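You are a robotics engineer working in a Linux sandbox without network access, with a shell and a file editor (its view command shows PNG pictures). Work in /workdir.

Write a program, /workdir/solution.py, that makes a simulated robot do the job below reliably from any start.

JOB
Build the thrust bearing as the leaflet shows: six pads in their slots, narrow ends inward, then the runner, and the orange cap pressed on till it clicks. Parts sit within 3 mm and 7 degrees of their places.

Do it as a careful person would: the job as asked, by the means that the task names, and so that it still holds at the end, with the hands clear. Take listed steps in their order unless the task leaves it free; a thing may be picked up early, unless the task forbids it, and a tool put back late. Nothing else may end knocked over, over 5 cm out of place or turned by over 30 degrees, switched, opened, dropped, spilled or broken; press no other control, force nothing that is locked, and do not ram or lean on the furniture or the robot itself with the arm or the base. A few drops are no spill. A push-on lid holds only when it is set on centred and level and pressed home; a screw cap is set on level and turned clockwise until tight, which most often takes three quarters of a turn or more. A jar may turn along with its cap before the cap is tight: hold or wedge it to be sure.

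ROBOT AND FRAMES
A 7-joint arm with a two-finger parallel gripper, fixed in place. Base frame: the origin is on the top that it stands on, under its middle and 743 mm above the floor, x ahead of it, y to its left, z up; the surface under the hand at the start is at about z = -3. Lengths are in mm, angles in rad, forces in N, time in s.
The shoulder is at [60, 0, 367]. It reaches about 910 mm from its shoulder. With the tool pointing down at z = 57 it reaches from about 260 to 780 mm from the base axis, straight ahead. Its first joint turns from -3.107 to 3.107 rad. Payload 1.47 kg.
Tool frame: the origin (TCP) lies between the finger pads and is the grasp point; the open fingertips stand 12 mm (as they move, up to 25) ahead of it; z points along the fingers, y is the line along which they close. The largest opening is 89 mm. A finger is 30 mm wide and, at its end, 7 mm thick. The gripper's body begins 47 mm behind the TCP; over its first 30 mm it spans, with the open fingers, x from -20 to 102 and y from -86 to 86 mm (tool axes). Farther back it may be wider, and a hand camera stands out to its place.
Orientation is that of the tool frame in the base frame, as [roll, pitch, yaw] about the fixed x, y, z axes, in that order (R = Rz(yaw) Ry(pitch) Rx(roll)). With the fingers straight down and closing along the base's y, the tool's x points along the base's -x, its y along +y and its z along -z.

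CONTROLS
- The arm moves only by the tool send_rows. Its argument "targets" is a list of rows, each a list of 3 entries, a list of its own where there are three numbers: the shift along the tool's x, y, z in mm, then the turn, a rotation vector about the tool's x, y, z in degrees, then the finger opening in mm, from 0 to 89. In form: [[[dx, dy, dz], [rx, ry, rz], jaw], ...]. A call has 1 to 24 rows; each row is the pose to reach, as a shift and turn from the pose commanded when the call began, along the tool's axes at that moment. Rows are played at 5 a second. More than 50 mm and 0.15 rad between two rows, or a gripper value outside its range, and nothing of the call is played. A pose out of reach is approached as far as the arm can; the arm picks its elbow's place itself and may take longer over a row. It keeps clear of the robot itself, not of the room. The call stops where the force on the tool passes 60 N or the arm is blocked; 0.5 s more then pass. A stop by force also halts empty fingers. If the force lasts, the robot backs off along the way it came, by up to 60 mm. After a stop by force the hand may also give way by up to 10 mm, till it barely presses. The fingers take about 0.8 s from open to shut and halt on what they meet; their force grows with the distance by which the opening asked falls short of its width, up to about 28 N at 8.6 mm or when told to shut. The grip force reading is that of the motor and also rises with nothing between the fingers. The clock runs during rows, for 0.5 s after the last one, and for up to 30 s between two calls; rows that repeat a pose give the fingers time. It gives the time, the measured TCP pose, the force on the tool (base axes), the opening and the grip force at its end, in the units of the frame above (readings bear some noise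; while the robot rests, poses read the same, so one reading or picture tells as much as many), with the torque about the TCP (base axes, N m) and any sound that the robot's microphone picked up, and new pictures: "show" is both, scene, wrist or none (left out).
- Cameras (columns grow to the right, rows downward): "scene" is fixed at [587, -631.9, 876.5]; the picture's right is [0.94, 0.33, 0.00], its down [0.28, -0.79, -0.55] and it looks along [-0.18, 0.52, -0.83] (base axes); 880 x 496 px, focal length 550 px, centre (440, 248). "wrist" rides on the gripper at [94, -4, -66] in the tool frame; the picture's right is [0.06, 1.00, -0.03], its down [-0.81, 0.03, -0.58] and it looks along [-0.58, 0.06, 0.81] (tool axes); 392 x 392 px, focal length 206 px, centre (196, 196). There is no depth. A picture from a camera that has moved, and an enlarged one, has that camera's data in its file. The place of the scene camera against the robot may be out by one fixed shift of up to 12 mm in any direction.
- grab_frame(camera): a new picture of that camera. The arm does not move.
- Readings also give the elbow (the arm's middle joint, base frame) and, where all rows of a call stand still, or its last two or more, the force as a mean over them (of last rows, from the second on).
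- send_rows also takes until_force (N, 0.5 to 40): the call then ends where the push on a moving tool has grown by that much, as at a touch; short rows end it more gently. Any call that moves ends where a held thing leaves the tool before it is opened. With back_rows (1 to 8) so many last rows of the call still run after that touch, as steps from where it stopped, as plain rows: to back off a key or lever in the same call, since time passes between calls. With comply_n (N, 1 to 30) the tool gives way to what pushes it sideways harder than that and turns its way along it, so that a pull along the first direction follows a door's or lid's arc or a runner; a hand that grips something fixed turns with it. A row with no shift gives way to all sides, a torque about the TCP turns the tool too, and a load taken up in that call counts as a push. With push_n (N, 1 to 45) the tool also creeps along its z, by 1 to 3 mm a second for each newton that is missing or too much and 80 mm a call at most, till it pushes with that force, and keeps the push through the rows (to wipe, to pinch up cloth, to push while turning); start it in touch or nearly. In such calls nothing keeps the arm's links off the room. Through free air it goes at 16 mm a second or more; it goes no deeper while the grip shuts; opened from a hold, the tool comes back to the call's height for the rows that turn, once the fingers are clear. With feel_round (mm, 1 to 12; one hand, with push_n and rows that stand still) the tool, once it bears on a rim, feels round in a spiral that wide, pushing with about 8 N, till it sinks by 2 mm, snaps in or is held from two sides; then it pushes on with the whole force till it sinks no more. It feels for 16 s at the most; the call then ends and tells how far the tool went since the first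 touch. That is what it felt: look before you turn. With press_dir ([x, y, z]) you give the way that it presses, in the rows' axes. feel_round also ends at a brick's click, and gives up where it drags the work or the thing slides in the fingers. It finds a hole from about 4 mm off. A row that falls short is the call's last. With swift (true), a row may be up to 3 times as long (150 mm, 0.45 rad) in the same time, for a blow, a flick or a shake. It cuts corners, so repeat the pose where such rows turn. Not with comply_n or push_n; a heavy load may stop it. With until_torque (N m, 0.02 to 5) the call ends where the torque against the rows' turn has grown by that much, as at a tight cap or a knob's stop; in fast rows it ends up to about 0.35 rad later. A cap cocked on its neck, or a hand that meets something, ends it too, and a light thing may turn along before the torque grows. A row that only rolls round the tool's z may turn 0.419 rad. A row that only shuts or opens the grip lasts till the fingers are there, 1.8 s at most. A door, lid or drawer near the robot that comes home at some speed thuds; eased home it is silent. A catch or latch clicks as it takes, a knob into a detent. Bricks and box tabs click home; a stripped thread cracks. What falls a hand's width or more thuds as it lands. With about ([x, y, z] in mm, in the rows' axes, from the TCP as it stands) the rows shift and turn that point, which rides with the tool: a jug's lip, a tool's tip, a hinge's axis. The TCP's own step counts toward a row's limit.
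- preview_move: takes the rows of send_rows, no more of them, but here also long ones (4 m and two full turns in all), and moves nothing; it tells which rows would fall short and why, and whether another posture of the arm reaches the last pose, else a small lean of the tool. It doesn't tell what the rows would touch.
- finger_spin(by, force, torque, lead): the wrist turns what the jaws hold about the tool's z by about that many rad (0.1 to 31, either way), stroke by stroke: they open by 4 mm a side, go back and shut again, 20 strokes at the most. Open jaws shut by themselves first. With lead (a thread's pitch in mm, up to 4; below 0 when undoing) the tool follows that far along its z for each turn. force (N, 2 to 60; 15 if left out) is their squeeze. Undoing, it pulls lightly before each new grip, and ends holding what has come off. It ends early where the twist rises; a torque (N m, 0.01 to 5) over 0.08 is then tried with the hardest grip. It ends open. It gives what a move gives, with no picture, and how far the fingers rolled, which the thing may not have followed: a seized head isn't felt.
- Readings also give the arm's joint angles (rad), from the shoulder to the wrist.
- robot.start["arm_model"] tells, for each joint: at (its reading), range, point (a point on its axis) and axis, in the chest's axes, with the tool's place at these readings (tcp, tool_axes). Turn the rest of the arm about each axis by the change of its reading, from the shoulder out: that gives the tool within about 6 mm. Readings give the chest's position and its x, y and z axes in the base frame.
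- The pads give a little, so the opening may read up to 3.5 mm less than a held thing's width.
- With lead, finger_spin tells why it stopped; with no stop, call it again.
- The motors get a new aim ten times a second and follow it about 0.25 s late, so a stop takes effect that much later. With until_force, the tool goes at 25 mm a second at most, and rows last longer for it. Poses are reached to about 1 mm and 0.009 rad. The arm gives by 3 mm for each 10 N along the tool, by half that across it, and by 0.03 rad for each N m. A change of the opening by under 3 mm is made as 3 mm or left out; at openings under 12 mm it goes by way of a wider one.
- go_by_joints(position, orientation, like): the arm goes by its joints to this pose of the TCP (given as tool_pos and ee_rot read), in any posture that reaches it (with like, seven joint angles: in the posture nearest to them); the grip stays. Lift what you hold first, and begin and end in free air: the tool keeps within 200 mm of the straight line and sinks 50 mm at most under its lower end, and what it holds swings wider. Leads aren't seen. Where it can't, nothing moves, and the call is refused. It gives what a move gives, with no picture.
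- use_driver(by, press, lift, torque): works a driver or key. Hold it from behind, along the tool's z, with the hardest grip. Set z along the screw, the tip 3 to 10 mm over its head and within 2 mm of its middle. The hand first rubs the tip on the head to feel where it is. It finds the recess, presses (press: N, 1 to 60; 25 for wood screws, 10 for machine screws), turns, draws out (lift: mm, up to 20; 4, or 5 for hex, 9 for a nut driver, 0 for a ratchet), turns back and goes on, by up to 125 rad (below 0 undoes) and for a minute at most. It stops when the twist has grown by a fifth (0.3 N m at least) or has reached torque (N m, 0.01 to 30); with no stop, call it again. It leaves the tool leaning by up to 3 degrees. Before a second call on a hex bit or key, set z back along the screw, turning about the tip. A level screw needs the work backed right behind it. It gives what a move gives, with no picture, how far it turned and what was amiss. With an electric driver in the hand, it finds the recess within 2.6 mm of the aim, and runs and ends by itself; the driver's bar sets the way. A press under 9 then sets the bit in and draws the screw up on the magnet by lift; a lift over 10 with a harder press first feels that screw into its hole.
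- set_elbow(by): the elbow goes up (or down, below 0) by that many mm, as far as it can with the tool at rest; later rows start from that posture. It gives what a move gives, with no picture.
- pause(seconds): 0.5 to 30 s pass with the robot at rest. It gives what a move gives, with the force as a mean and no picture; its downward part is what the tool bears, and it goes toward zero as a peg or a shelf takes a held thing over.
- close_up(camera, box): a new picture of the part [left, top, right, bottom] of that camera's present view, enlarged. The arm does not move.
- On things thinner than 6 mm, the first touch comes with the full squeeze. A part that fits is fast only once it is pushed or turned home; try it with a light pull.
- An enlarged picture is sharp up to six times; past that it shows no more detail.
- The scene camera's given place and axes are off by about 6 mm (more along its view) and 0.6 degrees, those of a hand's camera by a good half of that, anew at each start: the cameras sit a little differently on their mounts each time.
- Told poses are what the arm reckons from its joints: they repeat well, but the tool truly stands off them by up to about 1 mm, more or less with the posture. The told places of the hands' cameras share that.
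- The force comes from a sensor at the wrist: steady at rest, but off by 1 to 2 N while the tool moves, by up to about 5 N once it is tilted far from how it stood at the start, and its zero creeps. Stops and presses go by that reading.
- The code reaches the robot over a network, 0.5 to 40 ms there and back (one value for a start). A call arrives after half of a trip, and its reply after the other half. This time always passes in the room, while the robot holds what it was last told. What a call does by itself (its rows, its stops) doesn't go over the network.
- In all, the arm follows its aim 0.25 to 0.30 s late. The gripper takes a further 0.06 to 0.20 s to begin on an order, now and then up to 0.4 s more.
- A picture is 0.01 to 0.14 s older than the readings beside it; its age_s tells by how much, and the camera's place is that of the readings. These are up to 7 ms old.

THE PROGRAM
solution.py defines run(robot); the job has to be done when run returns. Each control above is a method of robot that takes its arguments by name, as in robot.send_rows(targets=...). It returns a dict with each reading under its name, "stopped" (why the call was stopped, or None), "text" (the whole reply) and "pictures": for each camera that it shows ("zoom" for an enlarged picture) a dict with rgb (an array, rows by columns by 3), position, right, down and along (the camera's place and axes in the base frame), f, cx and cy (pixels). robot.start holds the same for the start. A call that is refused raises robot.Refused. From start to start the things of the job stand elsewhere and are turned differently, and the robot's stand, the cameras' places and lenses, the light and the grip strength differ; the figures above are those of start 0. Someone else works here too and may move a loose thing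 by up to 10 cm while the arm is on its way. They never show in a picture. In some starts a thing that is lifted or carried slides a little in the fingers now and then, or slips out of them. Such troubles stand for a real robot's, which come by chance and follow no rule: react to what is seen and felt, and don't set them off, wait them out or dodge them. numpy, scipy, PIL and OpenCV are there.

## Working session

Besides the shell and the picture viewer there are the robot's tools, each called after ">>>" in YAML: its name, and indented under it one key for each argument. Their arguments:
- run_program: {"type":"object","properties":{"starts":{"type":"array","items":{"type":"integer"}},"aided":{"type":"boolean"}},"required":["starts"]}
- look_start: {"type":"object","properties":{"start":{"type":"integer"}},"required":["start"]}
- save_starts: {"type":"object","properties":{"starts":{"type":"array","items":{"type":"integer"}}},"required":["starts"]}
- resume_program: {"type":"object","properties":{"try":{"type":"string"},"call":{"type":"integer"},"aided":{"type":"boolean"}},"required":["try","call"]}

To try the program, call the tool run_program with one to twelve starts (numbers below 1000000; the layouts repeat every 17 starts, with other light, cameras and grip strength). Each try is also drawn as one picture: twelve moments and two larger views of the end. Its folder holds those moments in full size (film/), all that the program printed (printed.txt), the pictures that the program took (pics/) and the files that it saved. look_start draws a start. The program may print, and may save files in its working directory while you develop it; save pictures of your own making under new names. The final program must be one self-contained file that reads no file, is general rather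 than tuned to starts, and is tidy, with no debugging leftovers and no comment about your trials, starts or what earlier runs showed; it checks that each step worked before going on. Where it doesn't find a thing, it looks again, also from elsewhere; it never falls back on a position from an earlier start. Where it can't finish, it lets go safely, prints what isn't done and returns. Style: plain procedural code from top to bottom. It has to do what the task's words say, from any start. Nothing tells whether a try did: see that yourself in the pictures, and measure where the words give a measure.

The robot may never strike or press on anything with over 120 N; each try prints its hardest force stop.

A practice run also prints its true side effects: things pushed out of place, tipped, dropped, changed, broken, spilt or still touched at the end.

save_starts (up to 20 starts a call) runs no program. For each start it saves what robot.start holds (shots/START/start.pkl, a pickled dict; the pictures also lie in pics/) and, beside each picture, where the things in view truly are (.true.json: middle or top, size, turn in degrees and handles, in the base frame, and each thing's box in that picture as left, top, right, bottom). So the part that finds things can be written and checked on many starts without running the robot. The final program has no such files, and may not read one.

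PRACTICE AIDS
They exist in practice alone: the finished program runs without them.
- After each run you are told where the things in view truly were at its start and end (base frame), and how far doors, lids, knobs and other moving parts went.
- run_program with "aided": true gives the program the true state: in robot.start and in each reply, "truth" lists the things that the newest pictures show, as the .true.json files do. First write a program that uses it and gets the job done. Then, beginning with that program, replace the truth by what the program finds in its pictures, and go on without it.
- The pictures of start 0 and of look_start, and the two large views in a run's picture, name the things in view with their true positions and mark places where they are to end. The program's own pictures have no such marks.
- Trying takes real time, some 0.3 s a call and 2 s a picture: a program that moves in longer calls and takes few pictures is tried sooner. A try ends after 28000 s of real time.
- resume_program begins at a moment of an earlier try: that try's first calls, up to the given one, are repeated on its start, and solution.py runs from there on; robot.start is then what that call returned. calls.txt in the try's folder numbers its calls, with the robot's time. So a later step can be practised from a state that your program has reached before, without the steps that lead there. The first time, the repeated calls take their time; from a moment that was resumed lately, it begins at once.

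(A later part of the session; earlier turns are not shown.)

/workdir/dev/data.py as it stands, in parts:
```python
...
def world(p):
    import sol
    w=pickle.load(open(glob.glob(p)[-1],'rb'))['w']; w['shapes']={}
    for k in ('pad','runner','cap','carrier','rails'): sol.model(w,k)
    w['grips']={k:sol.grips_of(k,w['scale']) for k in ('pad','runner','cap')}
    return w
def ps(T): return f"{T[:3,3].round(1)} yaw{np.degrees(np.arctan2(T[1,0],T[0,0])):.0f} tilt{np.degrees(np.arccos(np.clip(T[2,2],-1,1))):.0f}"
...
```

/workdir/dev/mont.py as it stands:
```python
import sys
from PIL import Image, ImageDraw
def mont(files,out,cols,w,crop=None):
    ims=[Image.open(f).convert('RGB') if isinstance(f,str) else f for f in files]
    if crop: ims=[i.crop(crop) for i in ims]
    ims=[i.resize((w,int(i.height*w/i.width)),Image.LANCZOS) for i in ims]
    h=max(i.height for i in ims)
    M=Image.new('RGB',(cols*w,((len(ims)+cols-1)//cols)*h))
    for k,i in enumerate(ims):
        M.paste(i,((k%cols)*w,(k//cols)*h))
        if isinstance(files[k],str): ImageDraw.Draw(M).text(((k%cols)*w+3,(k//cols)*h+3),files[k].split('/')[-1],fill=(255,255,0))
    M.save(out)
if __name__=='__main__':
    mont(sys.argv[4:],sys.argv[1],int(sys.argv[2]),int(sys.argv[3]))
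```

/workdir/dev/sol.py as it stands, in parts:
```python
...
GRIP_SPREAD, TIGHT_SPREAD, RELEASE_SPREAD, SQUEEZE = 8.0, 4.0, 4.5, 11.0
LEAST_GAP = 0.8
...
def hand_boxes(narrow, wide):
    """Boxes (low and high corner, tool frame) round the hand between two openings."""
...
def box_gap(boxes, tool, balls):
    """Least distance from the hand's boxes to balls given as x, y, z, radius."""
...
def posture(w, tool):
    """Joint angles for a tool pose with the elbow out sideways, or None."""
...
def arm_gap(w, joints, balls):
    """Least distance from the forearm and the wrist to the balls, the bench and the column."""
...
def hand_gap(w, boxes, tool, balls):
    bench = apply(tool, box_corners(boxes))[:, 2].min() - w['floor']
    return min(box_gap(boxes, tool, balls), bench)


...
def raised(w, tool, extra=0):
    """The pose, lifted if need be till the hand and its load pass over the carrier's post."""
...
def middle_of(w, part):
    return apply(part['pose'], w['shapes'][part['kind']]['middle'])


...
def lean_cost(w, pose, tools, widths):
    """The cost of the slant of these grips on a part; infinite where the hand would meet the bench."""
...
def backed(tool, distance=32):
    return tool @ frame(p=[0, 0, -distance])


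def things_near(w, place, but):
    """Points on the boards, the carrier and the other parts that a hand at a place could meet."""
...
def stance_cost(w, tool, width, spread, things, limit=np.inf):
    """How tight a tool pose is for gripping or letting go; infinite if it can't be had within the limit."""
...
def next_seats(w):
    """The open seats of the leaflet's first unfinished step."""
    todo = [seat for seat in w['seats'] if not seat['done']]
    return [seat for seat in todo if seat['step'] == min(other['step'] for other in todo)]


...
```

```bash
cd /workdir && cat dev/dbg.py dev/data.py dev/t5.py dev/lg.sh; ls runs; ls runs/019_start8/*.pkl
```

```text
import pickle, time, traceback
from PIL import Image, ImageDraw
np.set_printoptions(suppress=True, precision=1, floatmode='fixed', linewidth=200)
_LOG=open('log.txt','w'); _S={'w':None,'n':0,'sup':None,'depth':0,'notes':[]}
def L(*a):
    print(f"[{_S['n']} {_S['w']['reading']['clock'] if _S['w'] else 0:.0f}s]"+' '*_S['depth'],*a,file=_LOG,flush=True)
def slim(v):
    if isinstance(v, dict): return {k: slim(x) for k, x in v.items() if k not in ('robot','tints','level','open','grain','pictures','maps','grips','shapes')}
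    if isinstance(v, list): return [slim(x) for x in v]
    return v
class Spy:
    def __init__(s, robot): s.r=robot; s.start=robot.start; s.Refused=robot.Refused
    def __getattr__(s, name):
        def call(**kw):
            _S['n']+=1
            try: rep=getattr(s.r,name)(**kw)
            except s.r.Refused as e:
                L('REFUSED',name,np.round(kw.get('position',0)),str(e)[:70]); _S['notes'].append('refused'); raise
            if rep.get('stopped') and 'as was asked' not in rep['stopped']: L('STOP',name,rep['stopped'][:90],rep.get('tool_pos')); _S['notes'].append('STOP:'+rep['stopped'][:25])
            for line in rep['text'].split('\n'):
                if any(k in line for k in ('heard','click','thud','out of reach','fall short')): L('TEXT',line[:160])
            if 'push_n' in kw: L('PUSH',rep['tool_pos'],rep['ft_force'],rep.get('heard'))
            return rep
        return call
def ps(T): return f"{T[:3,3]} yaw{bearing(T[:3,0])/DEG:.0f} tilt{np.arccos(np.clip(T[2,2],-1,1))/DEG:.0f}"
def dd(A,B):
    return f"d{B[:3,3]-A[:3,3]} r{turn_vector(B[:3,:3]@A[:3,:3].T)/DEG}"
def overlay(tag,views,shape,T):
    ims=[]
    for v in views:
        im=Image.fromarray(v['rgb']); d=ImageDraw.Draw(im); P=apply(T,shape['points'][shown_edges(shape,apply(inv(T),v['camera'][:3,3]))])
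        for u,x in project(v,P[in_sight(v,P)])[0]: d.point([u+.5,x+.5],fill=(255,0,0)); d.point([u+1.5,x+.5],fill=(255,0,0))
        ims.append(np.array(im))
    if ims: Image.fromarray(np.hstack(ims)).save(f"o{_S['n']:03d}_{tag}.jpg",quality=88)
def hook(name,after,before=None):
    f=globals()[name]
    def g(*a,**k):
        b=before(*a,**k) if before else None; t=time.process_time(); r=f(*a,**k); _S['dt']=time.process_time()-t
        after(r,b,*a,**k); return r
    globals()[name]=g
def bad(tag,r=False):
    if not r: _S['notes'].append(tag)
def dump(tag,**k): pickle.dump(slim(dict(k,w=_S['w'])),open(f"d{_S['n']:03d}_{tag}.pkl",'wb'))
hook('new_world',lambda r,b,*a:_S.update(w=r))
hook('support',lambda r,b,views,shape,T:_S.update(sup=r,sv=(views,shape,T),nsup=_S.get('nsup',0)+1))
hook('calibrate',lambda r,b,w:(L('calibrate',r,w['correction'][:3,3],ps(w['carrier']),round(w['scale'],3)),bad('cal',r)))
hook('spot_carrier',lambda r,b,w:L('spot_carrier',r))
hook('find_carrier',lambda r,b,w:(L('find_carrier',len(r),ps(w['carrier'])),bad('findcar',r)))
hook('map_bench',lambda r,b,w,v:(L('map',len(v),2*w['mat half'],'leaf mid',apply(w['leaflet'],np.array([96,0,0]))[:2],round(bearing(w['leaflet'][:3,0])/DEG-90),len(w['clutter']))))
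hook('map_boards',lambda r,b,w,v:(w.update(overviews=v),dump('map')))
hook('locate',lambda r,b,views,shape,rot,spot,*a,**k:(L(' locate',spot,len(views),'->',ps(r[0]@frame(p=shape['middle'])),round(r[1],2),f"{_S['dt']:.1f}s"),overlay(f'loc{spot[0]:.0f}',views,shape,r[0])))
hook('survey',lambda r,b,w,k:(L('survey missing',[missing(w,k) for k in('pad','runner','cap')]),bad('survey')))
hook('plan',lambda r,b,w,seats,sp:(L('PLAN',sp,r and (r['part']['kind']+' '+ps(r['part']['pose'])+f" w{r['width']/w['scale']:.0f} cost{r['cost']:.1f} lean{np.arccos(-(r['part']['pose']@r['grip'])[2,2])/DEG:.0f}/{np.arccos(-(r['goal']@r['grip'])[2,2].clip(-1,1))/DEG:.0f} camx{r['grip'][0,0]:.1f} -> "+('SEAT' if r['seat'] else ps(r['goal']))),f"{_S['dt']:.1f}s"),bad('noplan',r),r and bad('lay',r['seat']),(not r or not r['seat']) and dump('plan')))
hook('refit',lambda r,b,w,p:(L(' refit',r,round(_S['sup'][0],2),dd(b,p['pose'])),bad('refit',r),r or overlay('refit',*_S['sv'])),lambda w,p:p['pose'])
hook('pick',lambda r,b,w,m:(L(' pick',r,f"jaw {w['reading']['gripper_width']-m['width']:.1f} F{w['reading']['gripper_force']}"),bad('pick',r)))
hook('measure_held',lambda r,b,w:(L(' held',r,round(support(_S['sv'][0],_S['sv'][1],w['tool']@w['held']['grip'])[0],2),_S['nsup']-b[1]-1,dd(b[0],w['held']['grip']),f"jaw {w['reading']['gripper_width']-w['held']['width']:.1f}"),bad('held',r),overlay('held',_S['sv'][0],_S['sv'][1],w['tool']@w['held']['grip'])),lambda w:(w['held']['grip'],_S['nsup']))
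hook('refit_carrier',lambda r,b,w,v:(L(' carrier',r,round(_S['sup'][0],2),round(_S['sup'][1]),dd(b,w['carrier'])),bad('car',r),overlay('car',*_S['sv'])),lambda w,v:w['carrier'])
hook('lower',lambda r,b,w,m,f:(L(' lower',r if r is None else round(r,1),dd(tool_for(w,m),w['tool']),w['reading']['ft_force'],bool(w['reading']['stopped'])),bad('lower',r is not None and (r<2 or w['held']['kind']=='cap'))))
hook('travel',lambda r,b,w,t:r or (L(' travel FAILED',ps(t),ps(w['tool'])),bad('travel')))
hook('press_cap',lambda r,b,w,s:(L(' press',w['clicked']),bad('noclick',w['clicked'])))
hook('sits_well',lambda r,b,w,s,v:(L(' seat',r,s['kind'],dd(w['carrier']@s['pose'],_S['sv'][2]),round(_S['sup'][0],2)),bad('seat',r),r or overlay('seat',*_S['sv'])))
def empties(w,views):
    sh=w['shapes']['pad']; o=[]
    for s in w['seats'][:6]:
        if not s['done'] and views:
            T=fit(views,sh,w['carrier']@s['pose'],hold=np.eye(6)*0.5); a,b=support(views,sh,T); o.append((round(a,2),round(b),bool(in_seat(w,s,T))))
    if o: L(' empty',*max(o))
hook('sits_well',lambda r,b,w,s,v:empties(w,v))
hook('glide',lambda r,b,w,g,*a,**k: r or k.get('until_force') in (4,6,8) or L(' glide short',dd(g,w['tool']),w['reading']['ft_force'],w['reading']['moment'],(w['reading']['stopped'] or '')[:60]))
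hook('adjust_camera',lambda r,b,w,v,p:L('views',[round(float(support([x],shape_of(solids_of('carrier',w['scale']),2.5),w['carrier'])[0]),2) for x in v]))
_run=run
def run(robot):
    try: _run(Spy(robot))
    except Exception: L(traceback.format_exc()); print(traceback.format_exc()[-600:]); dump('crash')
    w=_S['w']; print('done',sum(s['done'] for s in w['seats']),' '.join(_S['notes'])[:300])
import sys; sys.path.insert(0,'/workdir/dev')
import pickle,glob,numpy as np
from PIL import Image, ImageDraw
from mont import mont
RUNS={int(p.split('start')[1].split('/')[0]):p for p in sorted(glob.glob('/workdir/runs/01[123]_start*/log.pkl'))}
def load(s): return pickle.load(open(RUNS[s],'rb'))
def label(a,t):
    i=Image.fromarray(np.ascontiguousarray(a).astype(np.uint8)).convert('RGB'); ImageDraw.Draw(i).text((3,3),str(t),fill=(255,255,0),font_size=max(12,i.width//20)); return i
def world(p):
    import sol
    w=pickle.load(open(glob.glob(p)[-1],'rb'))['w']; w['shapes']={}
    for k in ('pad','runner','cap','carrier','rails'): sol.model(w,k)
    w['grips']={k:sol.grips_of(k,w['scale']) for k in ('pad','runner','cap')}
    return w
def ps(T): return f"{T[:3,3].round(1)} yaw{np.degrees(np.arctan2(T[1,0],T[0,0])):.0f} tilt{np.degrees(np.arccos(np.clip(T[2,2],-1,1))):.0f}"
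np.set_printoptions(suppress=True,precision=2,linewidth=200)
def picview(w,f,jaw=89):
    import json,sol
    j=json.load(open(f[:-3]+'json')); j['rgb']=np.array(Image.open(f).convert('RGB'))
    w['reading']['gripper_width']=jaw; v=sol.view_of(w,j); v['tool']=v['told']@np.linalg.inv(w['mount']); return v
# why no plan: statistics of the reasons
from data import *
import sol; from sol import *
import collections,time
w=world(sys.argv[1]); kind=sys.argv[2]
for part in [p for p in w['loose'] if p['kind']==kind]:
    print(ps(part['pose']))
    tools,widths,costs=w['grips'][kind].values()
    c=costs+lean_cost(w,part['pose'],tools,widths); here=things_near(w,middle_of(w,part),part)
    R=collections.Counter(); best=[]
    for k in np.flatnonzero(np.isfinite(c)):
        tool=part['pose']@tools[k]; boxes=hand_boxes(widths[k],widths[k]+float(sys.argv[3]) if len(sys.argv)>3 else widths[k]+GRIP_SPREAD)
        gap=min(hand_gap(w,boxes,backed(tool,b),here) for b in (0,14,32)); best.append((gap,k))
        if gap<LEAST_GAP: R['things']+=1; continue
        way=[tool,backed(tool),raised(w,backed(tool))]
        room=min(box_gap(boxes,T,w['room']) for T in way)
        if room<2: R['room']+=1; continue
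        qs=[posture(w,T) for T in way]
        if any(q is None for q in qs): R['ik']+=1; continue
        g=min(arm_gap(w,q,w['room']) for q in qs)
        R['arm' if g<0 else 'ok']+=1
        if g<0: R['maxarm']=max(R.get('maxarm',-999),round(g))
    print(R); print([(round(g,1),round(widths[k]),round(c[k],1)) for g,k in sorted(best)[::-1][:6]])
#!/bin/bash
# condensed log: drops the routine lines
cut -c1-${3:-170} runs/$1/log.txt | grep -vE '\]  (refit True|held True 0\.[789]|carrier True 0\.[6789]|seat True|pick True|empty 0.[012])' | sed -n "${2:-1,80}p"
002_start8
005_start8
006_start8
007_start8
008_start8
009_start8
010_start8
011_start0
011_start5
012_start1
012_start10
012_start11
012_start12
012_start13
012_start14
012_start2
012_start3
012_start4
012_start6
012_start7
012_start9
013_start15
013_start16
013_start23
013_start25
013_start47
013_start54
013_start55
014_start10
014_start8
015_start11
015_start2
015_start8
016_start0
016_start11
016_start2
016_start8
017_start4
017_start8
018_start0
018_start1
018_start11
018_start2
018_start3
018_start4
018_start5
018_start8
019_start12
019_start13
019_start2
019_start5
019_start6
019_start7
019_start8
019_start9
runs/019_start8/d092_map.pkl
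runs/019_start8/d1014_plan.pkl
runs/019_start8/d1046_plan.pkl
runs/019_start8/d1078_plan.pkl
runs/019_start8/d1130_map.pkl
runs/019_start8/d1148_plan.pkl
runs/019_start8/d1180_plan.pkl
runs/019_start8/d1212_plan.pkl
runs/019_start8/d1244_plan.pkl
runs/019_start8/d1276_plan.pkl
runs/019_start8/d1322_map.pkl
runs/019_start8/d1340_plan.pkl
runs/019_start8/d1381_plan.pkl
runs/019_start8/d1429_map.pkl
runs/019_start8/d1682_plan.pkl
runs/019_start8/d1779_map.pkl
runs/019_start8/d1797_plan.pkl
runs/019_start8/d1843_map.pkl
runs/019_start8/d1861_plan.pkl
runs/019_start8/d1902_plan.pkl
runs/019_start8/d1941_plan.pkl
runs/019_start8/d233_map.pkl
runs/019_start8/d355_plan.pkl
runs/019_start8/d421_plan.pkl
runs/019_start8/d478_plan.pkl
runs/019_start8/d532_plan.pkl
runs/019_start8/d586_plan.pkl
runs/019_start8/d653_map.pkl
runs/019_start8/d671_plan.pkl
runs/019_start8/d710_plan.pkl
runs/019_start8/d785_map.pkl
runs/019_start8/d803_plan.pkl
runs/019_start8/d842_plan.pkl
runs/019_start8/d875_plan.pkl
runs/019_start8/d918_plan.pkl
runs/019_start8/d950_plan.pkl
runs/019_start8/d982_plan.pkl
```

```bash
cd /workdir && grep -E 'PLAN|STOP|survey|pick False|held False|FAILED' runs/019_start8/log.txt | cut -c1-170
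```

```text
[155 215s] survey missing [0, 0, 0]
[155 215s] PLAN 8.0 pad [ 466.0 -363.7   13.4] yaw129 tilt0 w42 cost0.9 lean0/0 camx1.0 -> SEAT 7.6s
[182 267s] PLAN 8.0 pad [ 520.0 -429.6   13.4] yaw-51 tilt0 w42 cost1.0 lean0/0 camx1.0 -> SEAT 7.3s
[194 291s] STOP send_rows stopped in row 7: the held thing left the tool; the commanded pose is now the measured one [527.3, -438.1, 134.8]
[198 298s]  held False 0.0 0 d[0.0 0.0 0.0] r[0.0 0.0 0.0] jaw -11.2
[269 418s] survey missing [0, 0, 0]
[269 418s] PLAN 8.0 pad [ 516.4 -321.8   13.5] yaw129 tilt0 w42 cost0.9 lean0/0 camx1.0 -> SEAT 4.1s
[297 464s] PLAN 8.0 pad [339.8  85.3   2.1] yaw151 tilt0 w42 cost0.9 lean0/0 camx1.0 -> SEAT 1.6s
[324 505s] PLAN 8.0 pad [ 507.2 -406.3   11.5] yaw125 tilt32 w42 cost3.3 lean7/25 camx0.9 -> SEAT 6.1s
[355 554s] PLAN 8.0 pad [ 611.0 -350.9    3.2] yaw-11 tilt46 w42 cost5.3 lean1/45 camx0.7 -> [ 256.0 -446.0    2.4] yaw0 tilt0 0.9s
[394 612s] PLAN 8.0 pad [ 256.6 -446.4    2.2] yaw0 tilt0 w42 cost1.0 lean0/0 camx1.0 -> SEAT 3.1s
[421 653s] PLAN 8.0 pad [ 422.8 -328.0    7.8] yaw45 tilt90 w28 cost7.2 lean34/65 camx-0.0 -> [ 256.0 -446.0    2.4] yaw150 tilt0 0.3s
[478 738s] PLAN 8.0 pad [ 256.3 -446.1    8.1] yaw174 tilt90 w28 cost6.7 lean34/65 camx-0.0 -> [ 256.0 -446.0    2.4] yaw150 tilt0 0.3s
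[532 812s] PLAN 8.0 pad [ 256.1 -446.5    7.8] yaw174 tilt90 w28 cost7.8 lean34/65 camx-0.0 -> [ 256.0 -446.0    2.4] yaw150 tilt0 0.4s
[586 884s] PLAN 8.0 pad [ 255.7 -446.4    7.6] yaw174 tilt90 w28 cost7.9 lean34/65 camx-0.0 -> [ 256.0 -446.0    2.4] yaw150 tilt0 0.3s
[618 925s] STOP send_rows stopped in row 9: the held thing left the tool; the commanded pose is now the measured one [259.7, -465.2, 140.0]
[618 927s]  travel FAILED [ 264.1 -465.8  140.9] yaw-107 tilt146 [ 259.7 -465.2  140.0] yaw-108 tilt146
[671 1012s] survey missing [0, 0, 0]
[671 1012s] PLAN 8.0 pad [ 243.1 -482.8    7.5] yaw-81 tilt180 w42 cost4.9 lean35/55 camx0.8 -> [ 256.0 -446.0    7.5] yaw60 tilt90 0.2s
[710 1066s] PLAN 8.0 pad [ 256.4 -446.3    7.4] yaw-18 tilt90 w42 cost2.8 lean35/55 camx-0.6 -> [ 256.0 -446.0    2.4] yaw60 tilt0 1.8s
[803 1188s] survey missing [0, 0, 0]
[803 1188s] PLAN 8.0 pad [ 268.1 -425.5    6.9] yaw-10 tilt90 w23 cost4.8 lean35/54 camx0.6 -> [ 256.0 -446.0   14.4] yaw24 tilt90 0.4s
[842 1247s] PLAN 8.0 pad [ 253.1 -448.6    7.7] yaw25 tilt90 w28 cost1.3 lean24/24 camx-0.0 -> [ 256.0 -446.0    7.9] yaw-6 tilt90 0.5s
[875 1298s] PLAN 8.0 pad [ 256.4 -445.6    7.9] yaw-6 tilt90 w28 cost7.9 lean41/55 camx-0.0 -> [ 256.0 -446.0    2.4] yaw-30 tilt0 0.4s
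[918 1366s] PLAN 8.0 pad [ 256.1 -446.0    2.5] yaw-30 tilt0 w28 cost0.0 lean0/0 camx-0.0 -> [ 256.0 -446.0    2.4] yaw-30 tilt0 27.1s
[950 1441s] PLAN 8.0 pad [ 256.9 -445.4    2.4] yaw-30 tilt0 w28 cost0.0 lean0/0 camx-0.0 -> [ 256.0 -446.0    2.4] yaw-30 tilt0 25.3s
[982 1515s] PLAN 8.0 pad [ 256.4 -446.2    2.1] yaw-30 tilt0 w28 cost0.0 lean0/0 camx0.0 -> [ 256.0 -446.0    2.4] yaw-30 tilt0 28.0s
[1014 1583s] PLAN 8.0 pad [ 255.7 -446.1    2.5] yaw-30 tilt0 w28 cost0.0 lean0/0 camx-0.0 -> [ 256.0 -446.0    2.4] yaw-30 tilt0 27.6s
[1046 1656s] PLAN 8.0 pad [ 256.1 -445.8    2.3] yaw-30 tilt0 w28 cost0.0 lean0/0 camx0.0 -> [ 256.0 -446.0    2.4] yaw-30 tilt0 24.3s
[1078 1721s] PLAN 8.0 pad [ 256.4 -446.2    2.3] yaw-30 tilt0 w28 cost0.0 lean0/0 camx0.0 -> [ 256.0 -446.0    2.4] yaw-30 tilt0 27.6s
[1095 1771s] STOP send_rows stopped in row 10: the held thing left the tool; the commanded pose is now the measured on [255.6, -445.5, 81.9]
[1148 1850s] survey missing [0, 0, 0]
[1148 1850s] PLAN 8.0 pad [ 255.6 -445.1    2.3] yaw-30 tilt0 w28 cost0.0 lean0/0 camx-0.0 -> [ 256.0 -446.0    2.4] yaw-30 tilt0 26.2s
[1180 1923s] PLAN 8.0 pad [ 256.7 -446.2    2.4] yaw-30 tilt0 w28 cost0.0 lean0/0 camx-0.0 -> [ 256.0 -446.0    2.4] yaw-30 tilt0 26.6s
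[1212 1994s] PLAN 8.0 pad [ 256.9 -446.1    2.4] yaw-30 tilt0 w28 cost0.0 lean0/0 camx-0.0 -> [ 256.0 -446.0    2.4] yaw-30 tilt0 26.9s
[1244 2069s] PLAN 8.0 pad [ 256.6 -446.3    2.5] yaw-30 tilt0 w28 cost0.0 lean0/0 camx0.0 -> [ 256.0 -446.0    2.4] yaw-30 tilt0 26.2s
[1276 2135s] PLAN 8.0 pad [ 255.6 -446.5    2.3] yaw-30 tilt0 w28 cost0.0 lean0/0 camx0.0 -> [ 256.0 -446.0    2.4] yaw-30 tilt0 26.6s
[1287 2178s] STOP send_rows stopped in row 4: the held thing left the tool; the commanded pose is now the measured one [255.2, -446.1, 59.2]
[1340 2266s] survey missing [0, 0, 0]
[1340 2266s] PLAN 8.0 pad [ 276.8 -458.9    7.2] yaw134 tilt90 w23 cost4.7 lean55/34 camx-0.8 -> [ 256.0 -446.0   14.4] yaw66 tilt90 0.3s
[1381 2322s] PLAN 8.0 pad [ 254.4 -449.9    7.8] yaw66 tilt90 w28 cost8.3 lean41/55 camx0.0 -> [ 256.0 -446.0    2.4] yaw120 tilt0 0.4s
[1394 2342s] STOP send_rows stopped in row 8: the held thing left the tool; the commanded pose is now the measured one [250.2, -478.7, 161.8]
[1394 2344s]  travel FAILED [ 234.6 -458.8  128.8] yaw30 tilt125 [ 250.2 -478.7  161.8] yaw6 tilt144
[1447 2412s] survey missing [0, 0, 0]
[1447 2412s] PLAN 8.0 pad [ 202.3 -518.1    2.1] yaw-31 tilt39 w28 cost4.6 lean23/55 camx0.0 -> SEAT 3.8s
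[1489 2479s] PLAN 8.0 runner [268.3 -90.2   4.7] yaw30 tilt0 w37 cost0.5 lean10/10 camx-0.3 -> SEAT 0.6s
[1576 2586s] PLAN 8.0 runner [ 256.3 -446.5   -6.2] yaw70 tilt0 w37 cost0.4 lean0/0 camx0.9 -> SEAT 0.1s
[1682 2716s] PLAN 8.0 pad [ 407.9 -197.2   36.0] yaw65 tilt180 w42 cost4.9 lean30/60 camx0.9 -> [ 196.0 -326.0    7.5] yaw-120 tilt90 0.5s
[1721 2774s] PLAN 8.0 pad [ 196.2 -325.7    7.6] yaw9 tilt90 w42 cost4.9 lean55/35 camx0.8 -> SEAT 1.2s
[1735 2794s] STOP send_rows stopped in row 5: the held thing left the tool; the commanded pose is now the measured one [214.6, -294.2, 116.2]
[1744 2810s]  held False 0.0 0 d[0.0 0.0 0.0] r[0.0 0.0 0.0] jaw -11.2
[1797 2888s] survey missing [0, 0, 0]
[1797 2888s] PLAN 8.0 pad [ 207.1 -372.7    7.0] yaw-133 tilt90 w23 cost4.8 lean35/54 camx0.6 -> [ 196.0 -326.0   14.4] yaw36 tilt90 0.4s
[1808 2903s] STOP send_rows stopped in row 4: the held thing left the tool; the commanded pose is now the measured one [225.3, -374.6, 55.5]
[1861 2974s] survey missing [0, 0, 0]
[1861 2974s] PLAN 8.0 pad [ 216.9 -372.5    7.2] yaw146 tilt90 w23 cost6.8 lean35/54 camx0.6 -> [ 196.0 -326.0   14.4] yaw36 tilt90 0.7s
[1902 3035s] PLAN 8.0 pad [ 192.7 -329.7    8.0] yaw36 tilt90 w28 cost1.3 lean24/24 camx0.0 -> [ 196.0 -326.0    7.9] yaw96 tilt90 0.3s
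[1941 3099s] PLAN 8.0 pad [ 196.6 -326.2    7.9] yaw96 tilt90 w28 cost7.9 lean41/55 camx0.0 -> [ 196.0 -326.0    2.4] yaw150 tilt0 0.4s
[1982 3154s] PLAN 8.0 pad [ 195.9 -325.4    2.3] yaw150 tilt0 w42 cost1.0 lean0/0 camx-1.0 -> SEAT 2.3s
[2018 3206s] PLAN 8.0 runner [ 256.4 -446.9   -6.4] yaw-70 tilt0 w37 cost0.4 lean0/0 camx-1.0 -> SEAT 0.1s
[2054 3253s] PLAN 8.0 cap [325.2  -7.1   4.2] yaw180 tilt0 w28 cost0.8 lean0/0 camx-1.0 -> SEAT 0.9s
```

```bash
cd /workdir && export OMP_NUM_THREADS=1 OPENBLAS_NUM_THREADS=1 && cat > dev/t7.py <<'E'
# why no move into the seat
from data import *
import sol; from sol import *
import collections,time
w=world(sys.argv[1]); seats=next_seats(w); kind=seats[0]['kind']
print('carrier',ps(w['carrier']),w['scale'],[s['done'] for s in w['seats']])
tools,widths,costs=w['grips'][kind].values()
def why(tool,width,spread,things):
    boxes=hand_boxes(width,width+spread)
    gap=min(hand_gap(w,boxes,backed(tool,b),things) for b in (0,14,32))
    if gap<LEAST_GAP: return 'things'
    way=[tool,backed(tool),raised(w,backed(tool))]
    if min(box_gap(boxes,T,w['room']) for T in way)<2: return 'room'
    qs=[posture(w,T) for T in way]
    if any(q is None for q in qs): return 'ik'
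    return 'arm' if min(arm_gap(w,q,w['room']) for q in qs)<0 else 'ok'
for part in [p for p in w['loose'] if p['kind']==kind]:
  print(ps(part['pose']))
  here=things_near(w,middle_of(w,part),part)
  for seat in seats:
    goal=w['carrier']@seat['pose']; print(' goal',ps(goal)); there=things_near(w,goal[:3,3],part)
    c=costs+lean_cost(w,part['pose'],tools,widths)+lean_cost(w,goal,tools,widths)
    R=collections.Counter(); ok=[]
    for k in np.flatnonzero(np.isfinite(c)):
        b=why(goal@tools[k],widths[k],RELEASE_SPREAD,there)
        a=why(part['pose']@tools[k],widths[k],8,here) if b!='things' else '-'
        R[(round(widths[k]),round(tools[k][0,0]),a,b)]+=1
        if b=='ok': ok.append((round(c[k]+stance_cost(w,goal@tools[k],widths[k],RELEASE_SPREAD,there),1),round(c[k],1),a))
    print(R); print(sorted(ok)[:5])
E
python3 dev/t7.py runs/019_start8/d918_plan.pkl
```

```text
carrier [ 389.3 -237.8   21.7] yaw5 tilt0 0.9993032643540841 [True, True, True, False, True, True, False, False]
[ 256.1 -446.     2.5] yaw-30 tilt0
 goal [ 347.9 -241.3   21.7] yaw-175 tilt0
Counter({(28, 0, '-', 'things'): 1418, (38, -1, '-', 'things'): 765, (38, 1, '-', 'things'): 762, (42, 1, '-', 'things'): 309, (42, -1, '-', 'things'): 298, (38, 0, '-', 'things'): 107, (42, 1, 'ok', 'ik'): 85, (42, -1, 'ik', 'ok'): 64, (42, -1, 'ik', 'ik'): 32, (42, 0, '-', 'things'): 21, (28, 0, 'ok', 'ok'): 13, (28, 0, 'ok', 'arm'): 9, (42, 0, 'ik', 'ik'): 5, (28, 0, 'ik', 'arm'): 2})
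[(np.float64(1.0), np.float64(0.6), 'ik'), (np.float64(1.1), np.float64(0.6), 'ik'), (np.float64(1.1), np.float64(1.1), 'ik'), (np.float64(1.1), np.float64(1.1), 'ik'), (np.float64(1.2), np.float64(0.8), 'ik')]
```

```bash
cd /workdir && awk -F'[][ ]' '$2>=180 && $2<=425' runs/019_start8/log.txt | cut -c1-170 | grep -v 'refit True' | head -130
```

```text
[182 267s]  carrier True 0.87 1198 d[ 0.0 -0.0  0.0] r[ 0.0  0.0 -0.0]
[182 267s]  seat True pad d[ 0.3 -0.0  0.3] r[-0.0 -0.1 -0.5] 0.89
[182 267s]  empty 0.26 247 True
[182 267s] PLAN 8.0 pad [ 520.0 -429.6   13.4] yaw-51 tilt0 w42 cost1.0 lean0/0 camx1.0 -> SEAT 7.3s
[194 291s] STOP send_rows stopped in row 7: the held thing left the tool; the commanded pose is now the measured one [527.3, -438.1, 134.8]
[194 292s]  glide short d[ 0.3 -0.3 -0.2] r[0.0 0.0 0.0] [0.1, 0.0, 0.2] [-0.01, 0.01, -0.02] stopped in row 7: the held thing left the tool; the commande
[194 292s]  pick True jaw -11.2 F0.0
[198 298s]  held False 0.0 0 d[0.0 0.0 0.0] r[0.0 0.0 0.0] jaw -11.2
[198 298s]  lower None d[-0.4 -0.2 87.2] r[-0.0  0.1  0.1] [0.2, 0.0, 0.2] False
[242 353s]  locate [ 389.1 -237.7   45.7] 3 -> [ 389.3 -237.7   45.4] yaw5 tilt0 0.79 1.6s
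[242 353s] find_carrier 3 [ 389.3 -237.7   21.7] yaw5 tilt0
[251 365s]  locate [ 504.0 -402.0   16.3] 3 -> [ 507.5 -400.6    5.5] yaw10 tilt5 0.46 0.9s
[260 375s]  locate [ 389.3 -237.7   21.7] 3 -> [ 396.0 -229.0   52.1] yaw-137 tilt87 0.28 1.1s
[260 375s]  locate [ 363.3 -237.7   21.7] 3 -> [ 348.2 -223.1   11.4] yaw158 tilt7 0.28 0.9s
[260 375s]  locate [ 389.3 -211.7   21.7] 3 -> [ 392.0 -197.3   23.0] yaw177 tilt95 0.27 0.9s
[260 375s]  locate [ 415.3 -237.7   21.7] 3 -> [ 430.4 -252.0   11.2] yaw-19 tilt3 0.38 0.9s
[260 375s]  locate [ 389.3 -263.7   21.7] 3 -> [ 403.3 -278.4    5.7] yaw-72 tilt22 0.3 1.0s
[260 375s]  locate [ 363.3 -211.7   21.7] 3 -> [ 348.9 -220.9   17.8] yaw157 tilt27 0.28 0.8s
[260 375s]  locate [ 415.3 -211.7   21.7] 3 -> [ 428.1 -216.8   10.0] yaw30 tilt3 0.4 1.0s
[260 375s]  locate [ 363.3 -263.7   21.7] 3 -> [ 350.3 -258.4   10.3] yaw-152 tilt4 0.36 0.9s
[260 375s]  locate [ 415.3 -263.7   21.7] 3 -> [ 427.0 -260.1   11.7] yaw-32 tilt5 0.39 0.9s
[260 375s]  locate [ 337.3 -237.7   21.7] 3 -> [ 343.7 -243.8    8.0] yaw178 tilt95 0.35 0.9s
[260 375s]  locate [ 389.3 -185.7   21.7] 3 -> [ 389.2 -194.1   11.0] yaw90 tilt6 0.36 0.9s
[260 375s]  locate [ 441.3 -237.7   21.7] 3 -> [ 430.8 -251.4   10.3] yaw-18 tilt3 0.42 0.9s
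[260 375s]  locate [ 389.3 -289.7   21.7] 3 -> [ 398.8 -280.8   10.1] yaw-78 tilt4 0.37 0.9s
[260 375s]  locate [ 337.3 -211.7   21.7] 3 -> [ 345.7 -224.2    9.1] yaw168 tilt3 0.31 0.9s
[260 375s]  locate [ 363.3 -185.7   21.7] 3 -> [ 365.4 -190.7   17.9] yaw119 tilt41 0.35 0.9s
[260 375s]  locate [ 415.3 -185.7   21.7] 3 -> [ 402.8 -193.3    8.6] yaw69 tilt90 0.37 0.9s
[260 375s]  locate [ 441.3 -211.7   21.7] 3 -> [ 427.8 -216.7   10.3] yaw29 tilt1 0.4 0.9s
[260 375s]  locate [ 337.3 -263.7   21.7] 3 -> [ 350.2 -258.3   10.3] yaw-152 tilt5 0.37 0.9s
[260 375s]  locate [ 441.3 -263.7   21.7] 3 -> [ 430.8 -251.0    9.9] yaw-18 tilt2 0.41 0.9s
[260 375s]  locate [ 363.3 -289.7   21.7] 3 -> [ 371.7 -278.5   18.9] yaw-113 tilt176 0.34 0.9s
[260 375s]  locate [ 415.3 -289.7   21.7] 3 -> [ 409.0 -288.8    4.3] yaw-73 tilt40 0.36 0.9s
[260 375s]  locate [ 337.3 -185.7   21.7] 3 -> [ 328.3 -171.1    4.5] yaw131 tilt43 0.28 0.8s
[260 375s]  locate [ 441.3 -185.7   21.7] 3 -> [ 447.5 -199.8    8.0] yaw139 tilt92 0.3 0.8s
[260 375s]  locate [ 337.3 -289.7   21.7] 3 -> [ 347.2 -274.8    3.9] yaw-138 tilt43 0.28 0.9s
[260 375s]  locate [ 441.3 -289.7   21.7] 3 -> [ 456.0 -299.2   49.8] yaw16 tilt36 0.49 0.8s
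[260 375s]  locate [ 311.3 -237.7   21.7] 3 -> [ 318.9 -235.8    7.0] yaw66 tilt92 0.23 0.9s
[260 375s]  locate [ 389.3 -159.7   21.7] 3 -> [ 403.7 -171.5   10.1] yaw142 tilt90 0.27 0.8s
[260 375s]  locate [ 467.3 -237.7   21.7] 3 -> [ 457.2 -225.3    7.4] yaw-120 tilt91 0.33 0.9s
[260 375s]  locate [ 389.3 -315.7   21.7] 3 -> [ 403.6 -305.9    7.0] yaw49 tilt91 0.28 0.8s
[260 375s]  locate [ 311.3 -211.7   21.7] 3 -> [ 301.4 -200.4   36.1] yaw111 tilt84 0.28 0.8s
[260 375s]  locate [ 363.3 -159.7   21.7] 3 -> [ 348.6 -149.9   33.7] yaw40 tilt40 0.27 0.9s
[260 375s]  locate [ 415.3 -159.7   21.7] 3 -> [ 404.7 -171.9    8.6] yaw120 tilt87 0.3 0.9s
[260 375s]  locate [ 467.3 -211.7   21.7] 3 -> [ 453.3 -209.6    7.1] yaw170 tilt92 0.33 0.8s
[260 375s]  locate [ 311.3 -263.7   21.7] 3 -> [ 325.3 -262.4    7.0] yaw-145 tilt86 0.25 0.9s
[260 375s]  locate [ 467.3 -263.7   21.7] 3 -> [ 452.5 -266.0    6.5] yaw46 tilt89 0.32 0.8s
[260 375s]  locate [ 363.3 -315.7   21.7] 3 -> [ 351.3 -320.1   49.6] yaw-54 tilt39 0.22 0.9s
[260 375s]  locate [ 415.3 -315.7   21.7] 3 -> [ 427.5 -312.4   24.7] yaw46 tilt91 0.35 0.8s
[269 418s]  locate [ 504.0 -402.0   16.3] 3 -> [ 506.5 -405.2   13.8] yaw125 tilt32 0.54 1.1s
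[269 418s] survey missing [0, 0, 0]
[269 418s] PLAN 8.0 pad [ 516.4 -321.8   13.5] yaw129 tilt0 w42 cost0.9 lean0/0 camx1.0 -> SEAT 4.1s
[281 440s]  pick True jaw 0.0 F27.7
[287 452s]  held True 0.91 1 d[-0.4 -0.3  0.0] r[-0.4  0.1  0.3] jaw 0.0
[288 452s]  carrier True 0.84 794 d[-0.2 -0.3  0.0] r[ 0.0 -0.0  0.1]
[290 456s]  held True 0.9 1 d[ 0.3 -0.1  0.2] r[0.3 2.7 0.8] jaw 0.0
[291 456s]  carrier True 0.76 595 d[-0.0  0.1  0.0] r[-0.0 -0.0 -0.0]
[293 460s]  lower 0.3 d[ 0.4 -0.3  0.3] r[ 0.0  0.0 -0.1] [-0.1, 0.4, 0.8] True
[297 464s]  carrier True 0.82 1303 d[0.0 0.2 0.0] r[ 0.0 -0.0  0.0]
[297 464s]  seat True pad d[ 0.1 -0.3  0.4] r[ 0.0  0.1 -0.1] 0.88
[297 464s]  empty 0.2 248 True
[297 464s] PLAN 8.0 pad [339.8  85.3   2.1] yaw151 tilt0 w42 cost0.9 lean0/0 camx1.0 -> SEAT 1.6s
[309 486s]  pick True jaw 0.0 F27.9
[314 494s]  held True 0.84 1 d[-0.1 -0.2 -0.1] r[-0.1  0.1 -0.2] jaw 0.0
[315 494s]  carrier True 0.9 852 d[ 0.1  0.0 -0.0] r[ 0.0 -0.0  0.2]
[317 498s]  held True 0.9 1 d[ 0.3  0.0 -0.1] r[-0.1  0.1 -0.1] jaw 0.0
[318 498s]  carrier True 0.84 652 d[ 0.0 -0.1 -0.0] r[0.0 0.0 0.1]
[320 501s]  lower -0.1 d[ 0.4 -0.5 -0.1] r[ 0.0 -0.1 -0.3] [0.1, 0.1, 0.7] True
[324 505s]  carrier True 0.86 1388 d[-0.1  0.0 -0.0] r[ 0.0  0.0 -0.4]
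[324 505s]  seat True pad d[ 0.2 -0.2  0.1] r[ 0.2  0.3 -0.5] 0.91
[324 505s]  empty 0.31 249 True
[324 505s] PLAN 8.0 pad [ 507.2 -406.3   11.5] yaw125 tilt32 w42 cost3.3 lean7/25 camx0.9 -> SEAT 6.1s
[336 530s]  pick True jaw 0.0 F27.3
[345 539s]  held True 0.7 156 d[-0.0 -0.3  0.5] r[-0.1  2.0 -0.7] jaw 0.0
[346 539s]  carrier True 0.77 714 d[ 0.3 -0.3  0.0] r[-0.0  0.0 -0.0]
[348 545s]  held True 0.76 156 d[ 0.5 -0.3 -0.1] r[ 0.2  1.3 -0.2] jaw 0.0
[349 545s]  carrier True 0.78 238 d[-0.0  0.0  0.0] r[-0.0  0.0 -0.0]
[351 550s]  lower 1.3 d[ 0.4 -0.3  1.3] r[-0.1 -0.1 -0.0] [0.4, 0.1, 0.6] True
[355 554s]  carrier True 0.74 1452 d[-0.2 -0.2  0.0] r[-0.0 -0.0 -0.0]
[355 554s]  seat True pad d[ 0.4 -0.2  1.8] r[-0.1  0.2 -0.2] 0.69
[355 554s]  empty 0.18 166 True
[355 554s] PLAN 8.0 pad [ 611.0 -350.9    3.2] yaw-11 tilt46 w42 cost5.3 lean1/45 camx0.7 -> [ 256.0 -446.0    2.4] yaw0 tilt0 0.9s
[367 573s]  pick True jaw 0.0 F28.3
[376 585s]  held True 0.93 1 d[-0.5  0.1 -0.7] r[ 0.0 -1.6  0.1] jaw 0.0
[378 590s]  held True 0.93 1 d[-0.2 -0.2  0.2] r[ 0.1 -0.2  0.2] jaw 0.0
[380 593s]  lower 0.2 d[ 0.1 -0.1  0.2] r[ 0.1 -0.2  0.3] [0.3, 0.3, -0.2] True
[394 612s]  locate [ 256.1 -446.1    5.2] 3 -> [ 256.4 -446.4    4.8] yaw0 tilt0 0.9 0.9s
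[394 612s] PLAN 8.0 pad [ 256.6 -446.4    2.2] yaw0 tilt0 w42 cost1.0 lean0/0 camx1.0 -> SEAT 3.1s
[406 635s]  pick True jaw 0.0 F27.6
[411 642s]  held True 0.89 1 d[-0.1 -0.3 -0.4] r[0.3 0.2 0.3] jaw 0.0
[412 642s]  carrier True 0.83 1202 d[-0.1  0.6 -0.0] r[0.0 0.0 0.2]
[414 646s]  held True 0.89 1 d[ 0.4  0.4 -0.2] r[-0.0  0.0 -0.1] jaw 0.0
[415 646s]  carrier True 0.79 571 d[-0.0 -0.0 -0.0] r[0.0 0.0 0.0]
[417 649s]  lower 0.3 d[ 0.7 -0.7  0.3] r[-0.0 -0.1  0.1] [0.1, -0.3, 0.5] True
[421 653s]  carrier True 0.79 1795 d[ 0.1 -0.0  0.0] r[ 0.0 -0.0 -0.1]
[421 653s]  seat True pad d[-0.0  0.0  0.5] r[-0.1  0.1  0.4] 0.79
[421 653s]  empty 0.19 152 True
[421 653s] PLAN 8.0 pad [ 422.8 -328.0    7.8] yaw45 tilt90 w28 cost7.2 lean34/65 camx-0.0 -> [ 256.0 -446.0    2.4] yaw150 tilt0 0.3s
```

```bash
cd /workdir && awk -F'[][ ]' '$2>=1440 && $2<=1690' runs/019_start8/log.txt | cut -c1-150 | grep -v 'refit True' | grep -vE 'carrier True|held True' | head -90
```

```text
[1447 2412s]  locate [ 200.0 -518.0   16.3] 3 -> [ 200.9 -519.1    4.1] yaw-31 tilt39 0.89 0.8s
[1447 2412s] survey missing [0, 0, 0]
[1447 2412s] PLAN 8.0 pad [ 202.3 -518.1    2.1] yaw-31 tilt39 w28 cost4.6 lean23/55 camx0.0 -> SEAT 3.8s
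[1459 2437s]  pick True jaw -0.2 F27.1
[1474 2459s]  lower -0.2 d[-0.0 -0.4 -0.2] r[-0.2 -0.2 -0.2] [-0.1, 0.9, 0.5] True
[1478 2464s]  seat True pad d[-0.3  0.4  0.5] r[ 3.3  1.5 -0.2] 0.74
[1489 2479s]  locate [ 389.5 -237.8   45.7] 3 -> [ 389.2 -237.8   46.0] yaw-115 tilt0 0.69 2.5s
[1489 2479s] find_carrier 3 [ 389.2 -237.8   21.7] yaw5 tilt0
[1489 2479s]  seat True pad d[ 0.1 -0.2  0.2] r[-0.7 -0.1 -0.5] 0.73
[1489 2479s]  seat True pad d[ 0.4 -0.6  1.1] r[-0.3 -0.5 -0.4] 0.63
[1489 2479s]  seat True pad d[ 0.1 -0.2  0.5] r[-0.2  0.1 -0.4] 0.75
[1489 2479s]  seat True pad d[ 0.3 -0.4  0.4] r[-0.3 -0.2 -0.2] 0.71
[1489 2479s]  seat True pad d[ 0.2 -0.1  0.4] r[-0.3 -0.6 -0.0] 0.7
[1489 2479s]  seat True pad d[-0.3  0.4  0.3] r[-0.4 -0.4  0.3] 0.74
[1489 2479s] PLAN 8.0 runner [268.3 -90.2   4.7] yaw30 tilt0 w37 cost0.5 lean10/10 camx-0.3 -> SEAT 0.6s
[1501 2503s]  pick True jaw -0.1 F27.8
[1512 2514s]  lower 8.3 d[0.4 0.1 8.3] r[ 0.0 -0.0  0.1] [0.0, 0.3, -4.7] True
[1523 2525s]  lower 8.8 d[ 0.3 -0.4  8.8] r[0.4 0.2 0.1] [0.3, 0.2, -4.6] True
[1534 2535s]  lower 9.2 d[0.3 0.1 9.2] r[-0.0  0.1  0.2] [-0.2, 0.1, -5.1] True
[1545 2546s]  lower 9.1 d[0.1 0.1 9.1] r[ 0.0 -0.0 -0.4] [0.0, 0.3, -5.2] True
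[1555 2561s]  lower 0.3 d[ 0.1 -0.1  0.3] r[-0.1 -0.2  0.5] [0.0, 0.4, -5.2] True
[1567 2574s]  locate [ 256.1 -446.1   10.2] 3 -> [ 256.3 -446.5   10.4] yaw70 tilt0 0.81 1.2s
[1576 2586s]  locate [ 388.9 -237.8   45.7] 3 -> [ 389.2 -237.8   45.6] yaw5 tilt0 0.67 2.9s
[1576 2586s] find_carrier 3 [ 389.2 -237.8   21.7] yaw5 tilt0
[1576 2586s]  seat True pad d[ 0.2 -0.3 -0.1] r[-0.3 -0.0 -0.3] 0.74
[1576 2586s]  seat True pad d[0.8 1.3 0.9] r[ 0.1  0.1 -0.3] 0.66
[1576 2586s]  seat True pad d[ 0.1 -0.2  0.0] r[-0.1  0.6 -0.5] 0.74
[1576 2586s]  seat True pad d[ 0.2 -0.3 -0.1] r[-0.2  0.3 -0.1] 0.67
[1576 2586s]  seat True pad d[ 0.1 -0.1 -0.2] r[-0.3  0.6  0.0] 0.74
[1576 2586s]  seat True pad d[-0.4  0.3 -0.1] r[-0.4  0.3  0.3] 0.7
[1576 2586s] PLAN 8.0 runner [ 256.3 -446.5   -6.2] yaw70 tilt0 w37 cost0.4 lean0/0 camx0.9 -> SEAT 0.1s
[1588 2607s]  pick True jaw -0.1 F27.8
[1599 2620s]  lower 7.3 d[ 0.2 -0.4  7.3] r[ 0.1  0.1 -0.0] [-0.1, 0.0, -4.7] True
[1610 2630s]  lower 7.4 d[ 0.2 -0.1  7.4] r[0.0 0.0 0.1] [0.2, -0.2, -5.8] True
[1621 2641s]  lower 7.1 d[ 0.2 -0.4  7.1] r[ 0.1  0.1 -0.2] [0.1, 0.1, -5.3] True
[1632 2652s]  lower 7.3 d[ 0.1 -0.3  7.3] r[ 0.1 -0.1 -0.1] [0.2, 0.1, -5.4] True
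[1642 2667s]  lower 0.1 d[-0.4 -0.1  0.1] r[-0.2  0.1 -0.1] [0.0, 0.3, -4.9] True
[1654 2681s]  locate [ 255.6 -446.1   10.1] 3 -> [ 256.4 -446.9   10.2] yaw-70 tilt0 0.84 1.2s
[1663 2692s]  locate [ 389.1 -236.9   45.7] 3 -> [ 389.1 -236.8   45.7] yaw-115 tilt0 0.69 2.8s
[1663 2692s] find_carrier 3 [ 389.1 -236.8   21.7] yaw5 tilt0
[1663 2692s]  seat True pad d[ 0.2 -0.2 -0.0] r[-0.2  0.1 -0.2] 0.82
[1663 2692s]  seat False pad d[1.2 1.9 1.0] r[ 0.4  0.4 -0.1] 0.67
[1664 2692s]  seat False pad d[1.2 1.8 1.1] r[-0.8 -0.4 -0.4] 0.7
[1673 2704s]  locate [ 389.1 -236.9   45.7] 3 -> [ 389.1 -236.7   45.6] yaw65 tilt0 0.66 2.6s
[1673 2704s] find_carrier 3 [ 389.1 -236.7   21.7] yaw5 tilt0
[1673 2704s]  seat False pad d[1.0 1.9 0.8] r[0.3 0.9 0.1] 0.65
[1682 2716s]  locate [ 389.1 -236.7   21.7] 3 -> [ 376.2 -229.5   25.3] yaw-59 tilt5 0.34 0.9s
[1682 2716s]  locate [ 389.1 -262.7   21.7] 3 -> [ 400.8 -276.8   24.3] yaw-69 tilt2 0.36 0.8s
[1682 2716s]  locate [ 363.1 -236.7   21.7] 3 -> [ 376.2 -229.5   25.3] yaw-59 tilt5 0.34 0.8s
[1682 2716s]  locate [ 389.1 -210.7   21.7] 3 -> [ 405.4 -196.6   24.5] yaw62 tilt17 0.45 0.8s
[1682 2716s]  locate [ 415.1 -236.7   21.7] 3 -> [ 429.9 -249.5   23.4] yaw-105 tilt95 0.34 0.8s
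[1682 2716s]  locate [ 363.1 -262.7   21.7] 3 -> [ 356.9 -268.7    7.2] yaw-123 tilt28 0.33 0.8s
[1682 2716s]  locate [ 415.1 -262.7   21.7] 3 -> [ 424.4 -260.0   24.7] yaw-41 tilt3 0.37 0.7s
[1682 2716s]  locate [ 363.1 -210.7   21.7] 3 -> [ 352.0 -209.1   11.1] yaw130 tilt25 0.36 0.7s
[1682 2716s]  locate [ 415.1 -210.7   21.7] 3 -> [ 407.8 -197.3   33.4] yaw65 tilt180 0.86 0.8s
[1682 2716s]  seat True pad d[ 0.0 -0.2  0.1] r[-0.2  0.4 -0.5] 0.76
[1682 2716s]  empty 0.67 824 False
[1682 2716s]  seat True pad d[ 0.3 -0.4  0.1] r[-0.3  0.4 -0.1] 0.71
[1682 2716s]  empty 0.67 824 False
[1682 2716s]  seat True pad d[ 0.1 -0.5  0.0] r[-0.4  0.4  0.2] 0.74
[1682 2716s]  empty 0.67 824 False
[1682 2716s]  seat True pad d[-0.4 -0.0 -0.0] r[-0.2  0.5  0.3] 0.68
[1682 2716s]  empty 0.67 824 False
[1682 2716s] PLAN 8.0 pad [ 407.9 -197.2   36.0] yaw65 tilt180 w42 cost4.9 lean30/60 camx0.9 -> [ 196.0 -326.0    7.5] yaw-120 tilt90 0.5s
```

```bash
cd /workdir && for d in runs/018_* runs/019_*; do echo -n "$d: "; grep -E ' views ' $d/log.txt | tail -1 | sed 's/.*views//' | tr -d '\n'; echo -n "  "; grep ' locate ' $d/log.txt | awk '{s=$(NF-1); if (s>=0.47) print s}' | sort -n | head -9 | tr '\n' ' '; echo; done; ls runs/019_start8/pics | sed -n '1,6p'; grep -nE '^ *(24[3-9]|25[01]|26[1-9]) ' runs/019_start8/calls.txt | cut -c1-110
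```

```text
runs/018_start0:   0.63 0.68 0.68 0.69 0.69 0.7 0.7 0.71 0.71 
runs/018_start1:   0.65 0.71 0.71 0.72 0.75 0.75 0.77 0.83 0.83 
runs/018_start11:   0.74 0.74 0.78 0.8 0.82 0.84 0.86 0.86 0.9 
runs/018_start2:   0.51 0.63 0.65 0.66 0.67 0.67 0.68 0.68 0.69 
runs/018_start3:   0.62 0.65 0.66 0.72 0.84 0.85 0.85 0.86 0.86 
runs/018_start4:   0.72 0.72 0.72 0.75 0.76 0.76 0.76 0.78 0.79 
runs/018_start5:   0.62 0.64 0.65 0.66 0.68 0.7 0.73 0.76 0.79 
runs/018_start8:   0.47 0.47 0.48 0.49 0.56 0.64 0.74 0.74 0.74 
runs/019_start12:  [0.81, 0.8, 0.77, 0.87, 0.82, 0.84, 0.78, 0.73]  0.73 0.77 0.78 0.82 0.84 0.86 0.86 0.88 0.88 
runs/019_start13:  [0.72, 0.75, 0.81, 0.89, 0.83, 0.84, 0.8, 0.74]  0.74 0.77 0.77 0.82 0.82 0.86 0.88 0.89 0.89 
runs/019_start2:  [0.79, 0.81, 0.75, 0.78, 0.65, 0.79, 0.77, 0.66]  0.67 0.71 0.72 0.73 0.77 0.81 0.82 0.83 0.83 
runs/019_start5:  [0.71, 0.46, 0.76, 0.88, 0.82, 0.57, 0.7, 0.79]  0.71 0.74 0.75 0.78 0.8 0.81 0.84 0.84 0.85 
runs/019_start6:  [0.78, 0.74, 0.8, 0.88, 0.83, 0.83, 0.8, 0.76]  0.71 0.74 0.76 0.77 0.8 0.81 0.85 0.85 0.87 
runs/019_start7:  [0.75, 0.83, 0.78, 0.79, 0.88, 0.86, 0.81, 0.8]  0.74 0.75 0.78 0.79 0.79 0.79 0.79 0.8 0.82 
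runs/019_start8:  [0.79, 0.82, 0.8, 0.87, 0.85, 0.85, 0.8, 0.85]  0.49 0.54 0.66 0.67 0.68 0.69 0.69 0.69 0.71 
runs/019_start9:  [0.79, 0.82, 0.81, 0.82, 0.78, 0.85, 0.81, 0.75]  0.7 0.72 0.75 0.77 0.8 0.83 0.84 0.85 0.85 
000_scene.json
000_scene.png
000_wrist.json
000_wrist.png
009_wrist.json
009_wrist.png
243:243 357.2 s go_by_joints
244:244 358.2 s pause
245:245 358.2 s close_up
246:246 360.6 s go_by_joints
247:247 361.6 s pause
248:248 361.6 s close_up
249:249 363.8 s go_by_joints
250:250 364.8 s pause
251:251 364.8 s close_up
261:261 406.6 s go_by_joints
262:262 407.6 s pause
263:263 407.6 s close_up
264:264 413.8 s go_by_joints
265:265 414.8 s pause
266:266 414.8 s close_up
267:267 417.2 s go_by_joints
268:268 418.2 s pause
269:269 418.2 s close_up
```

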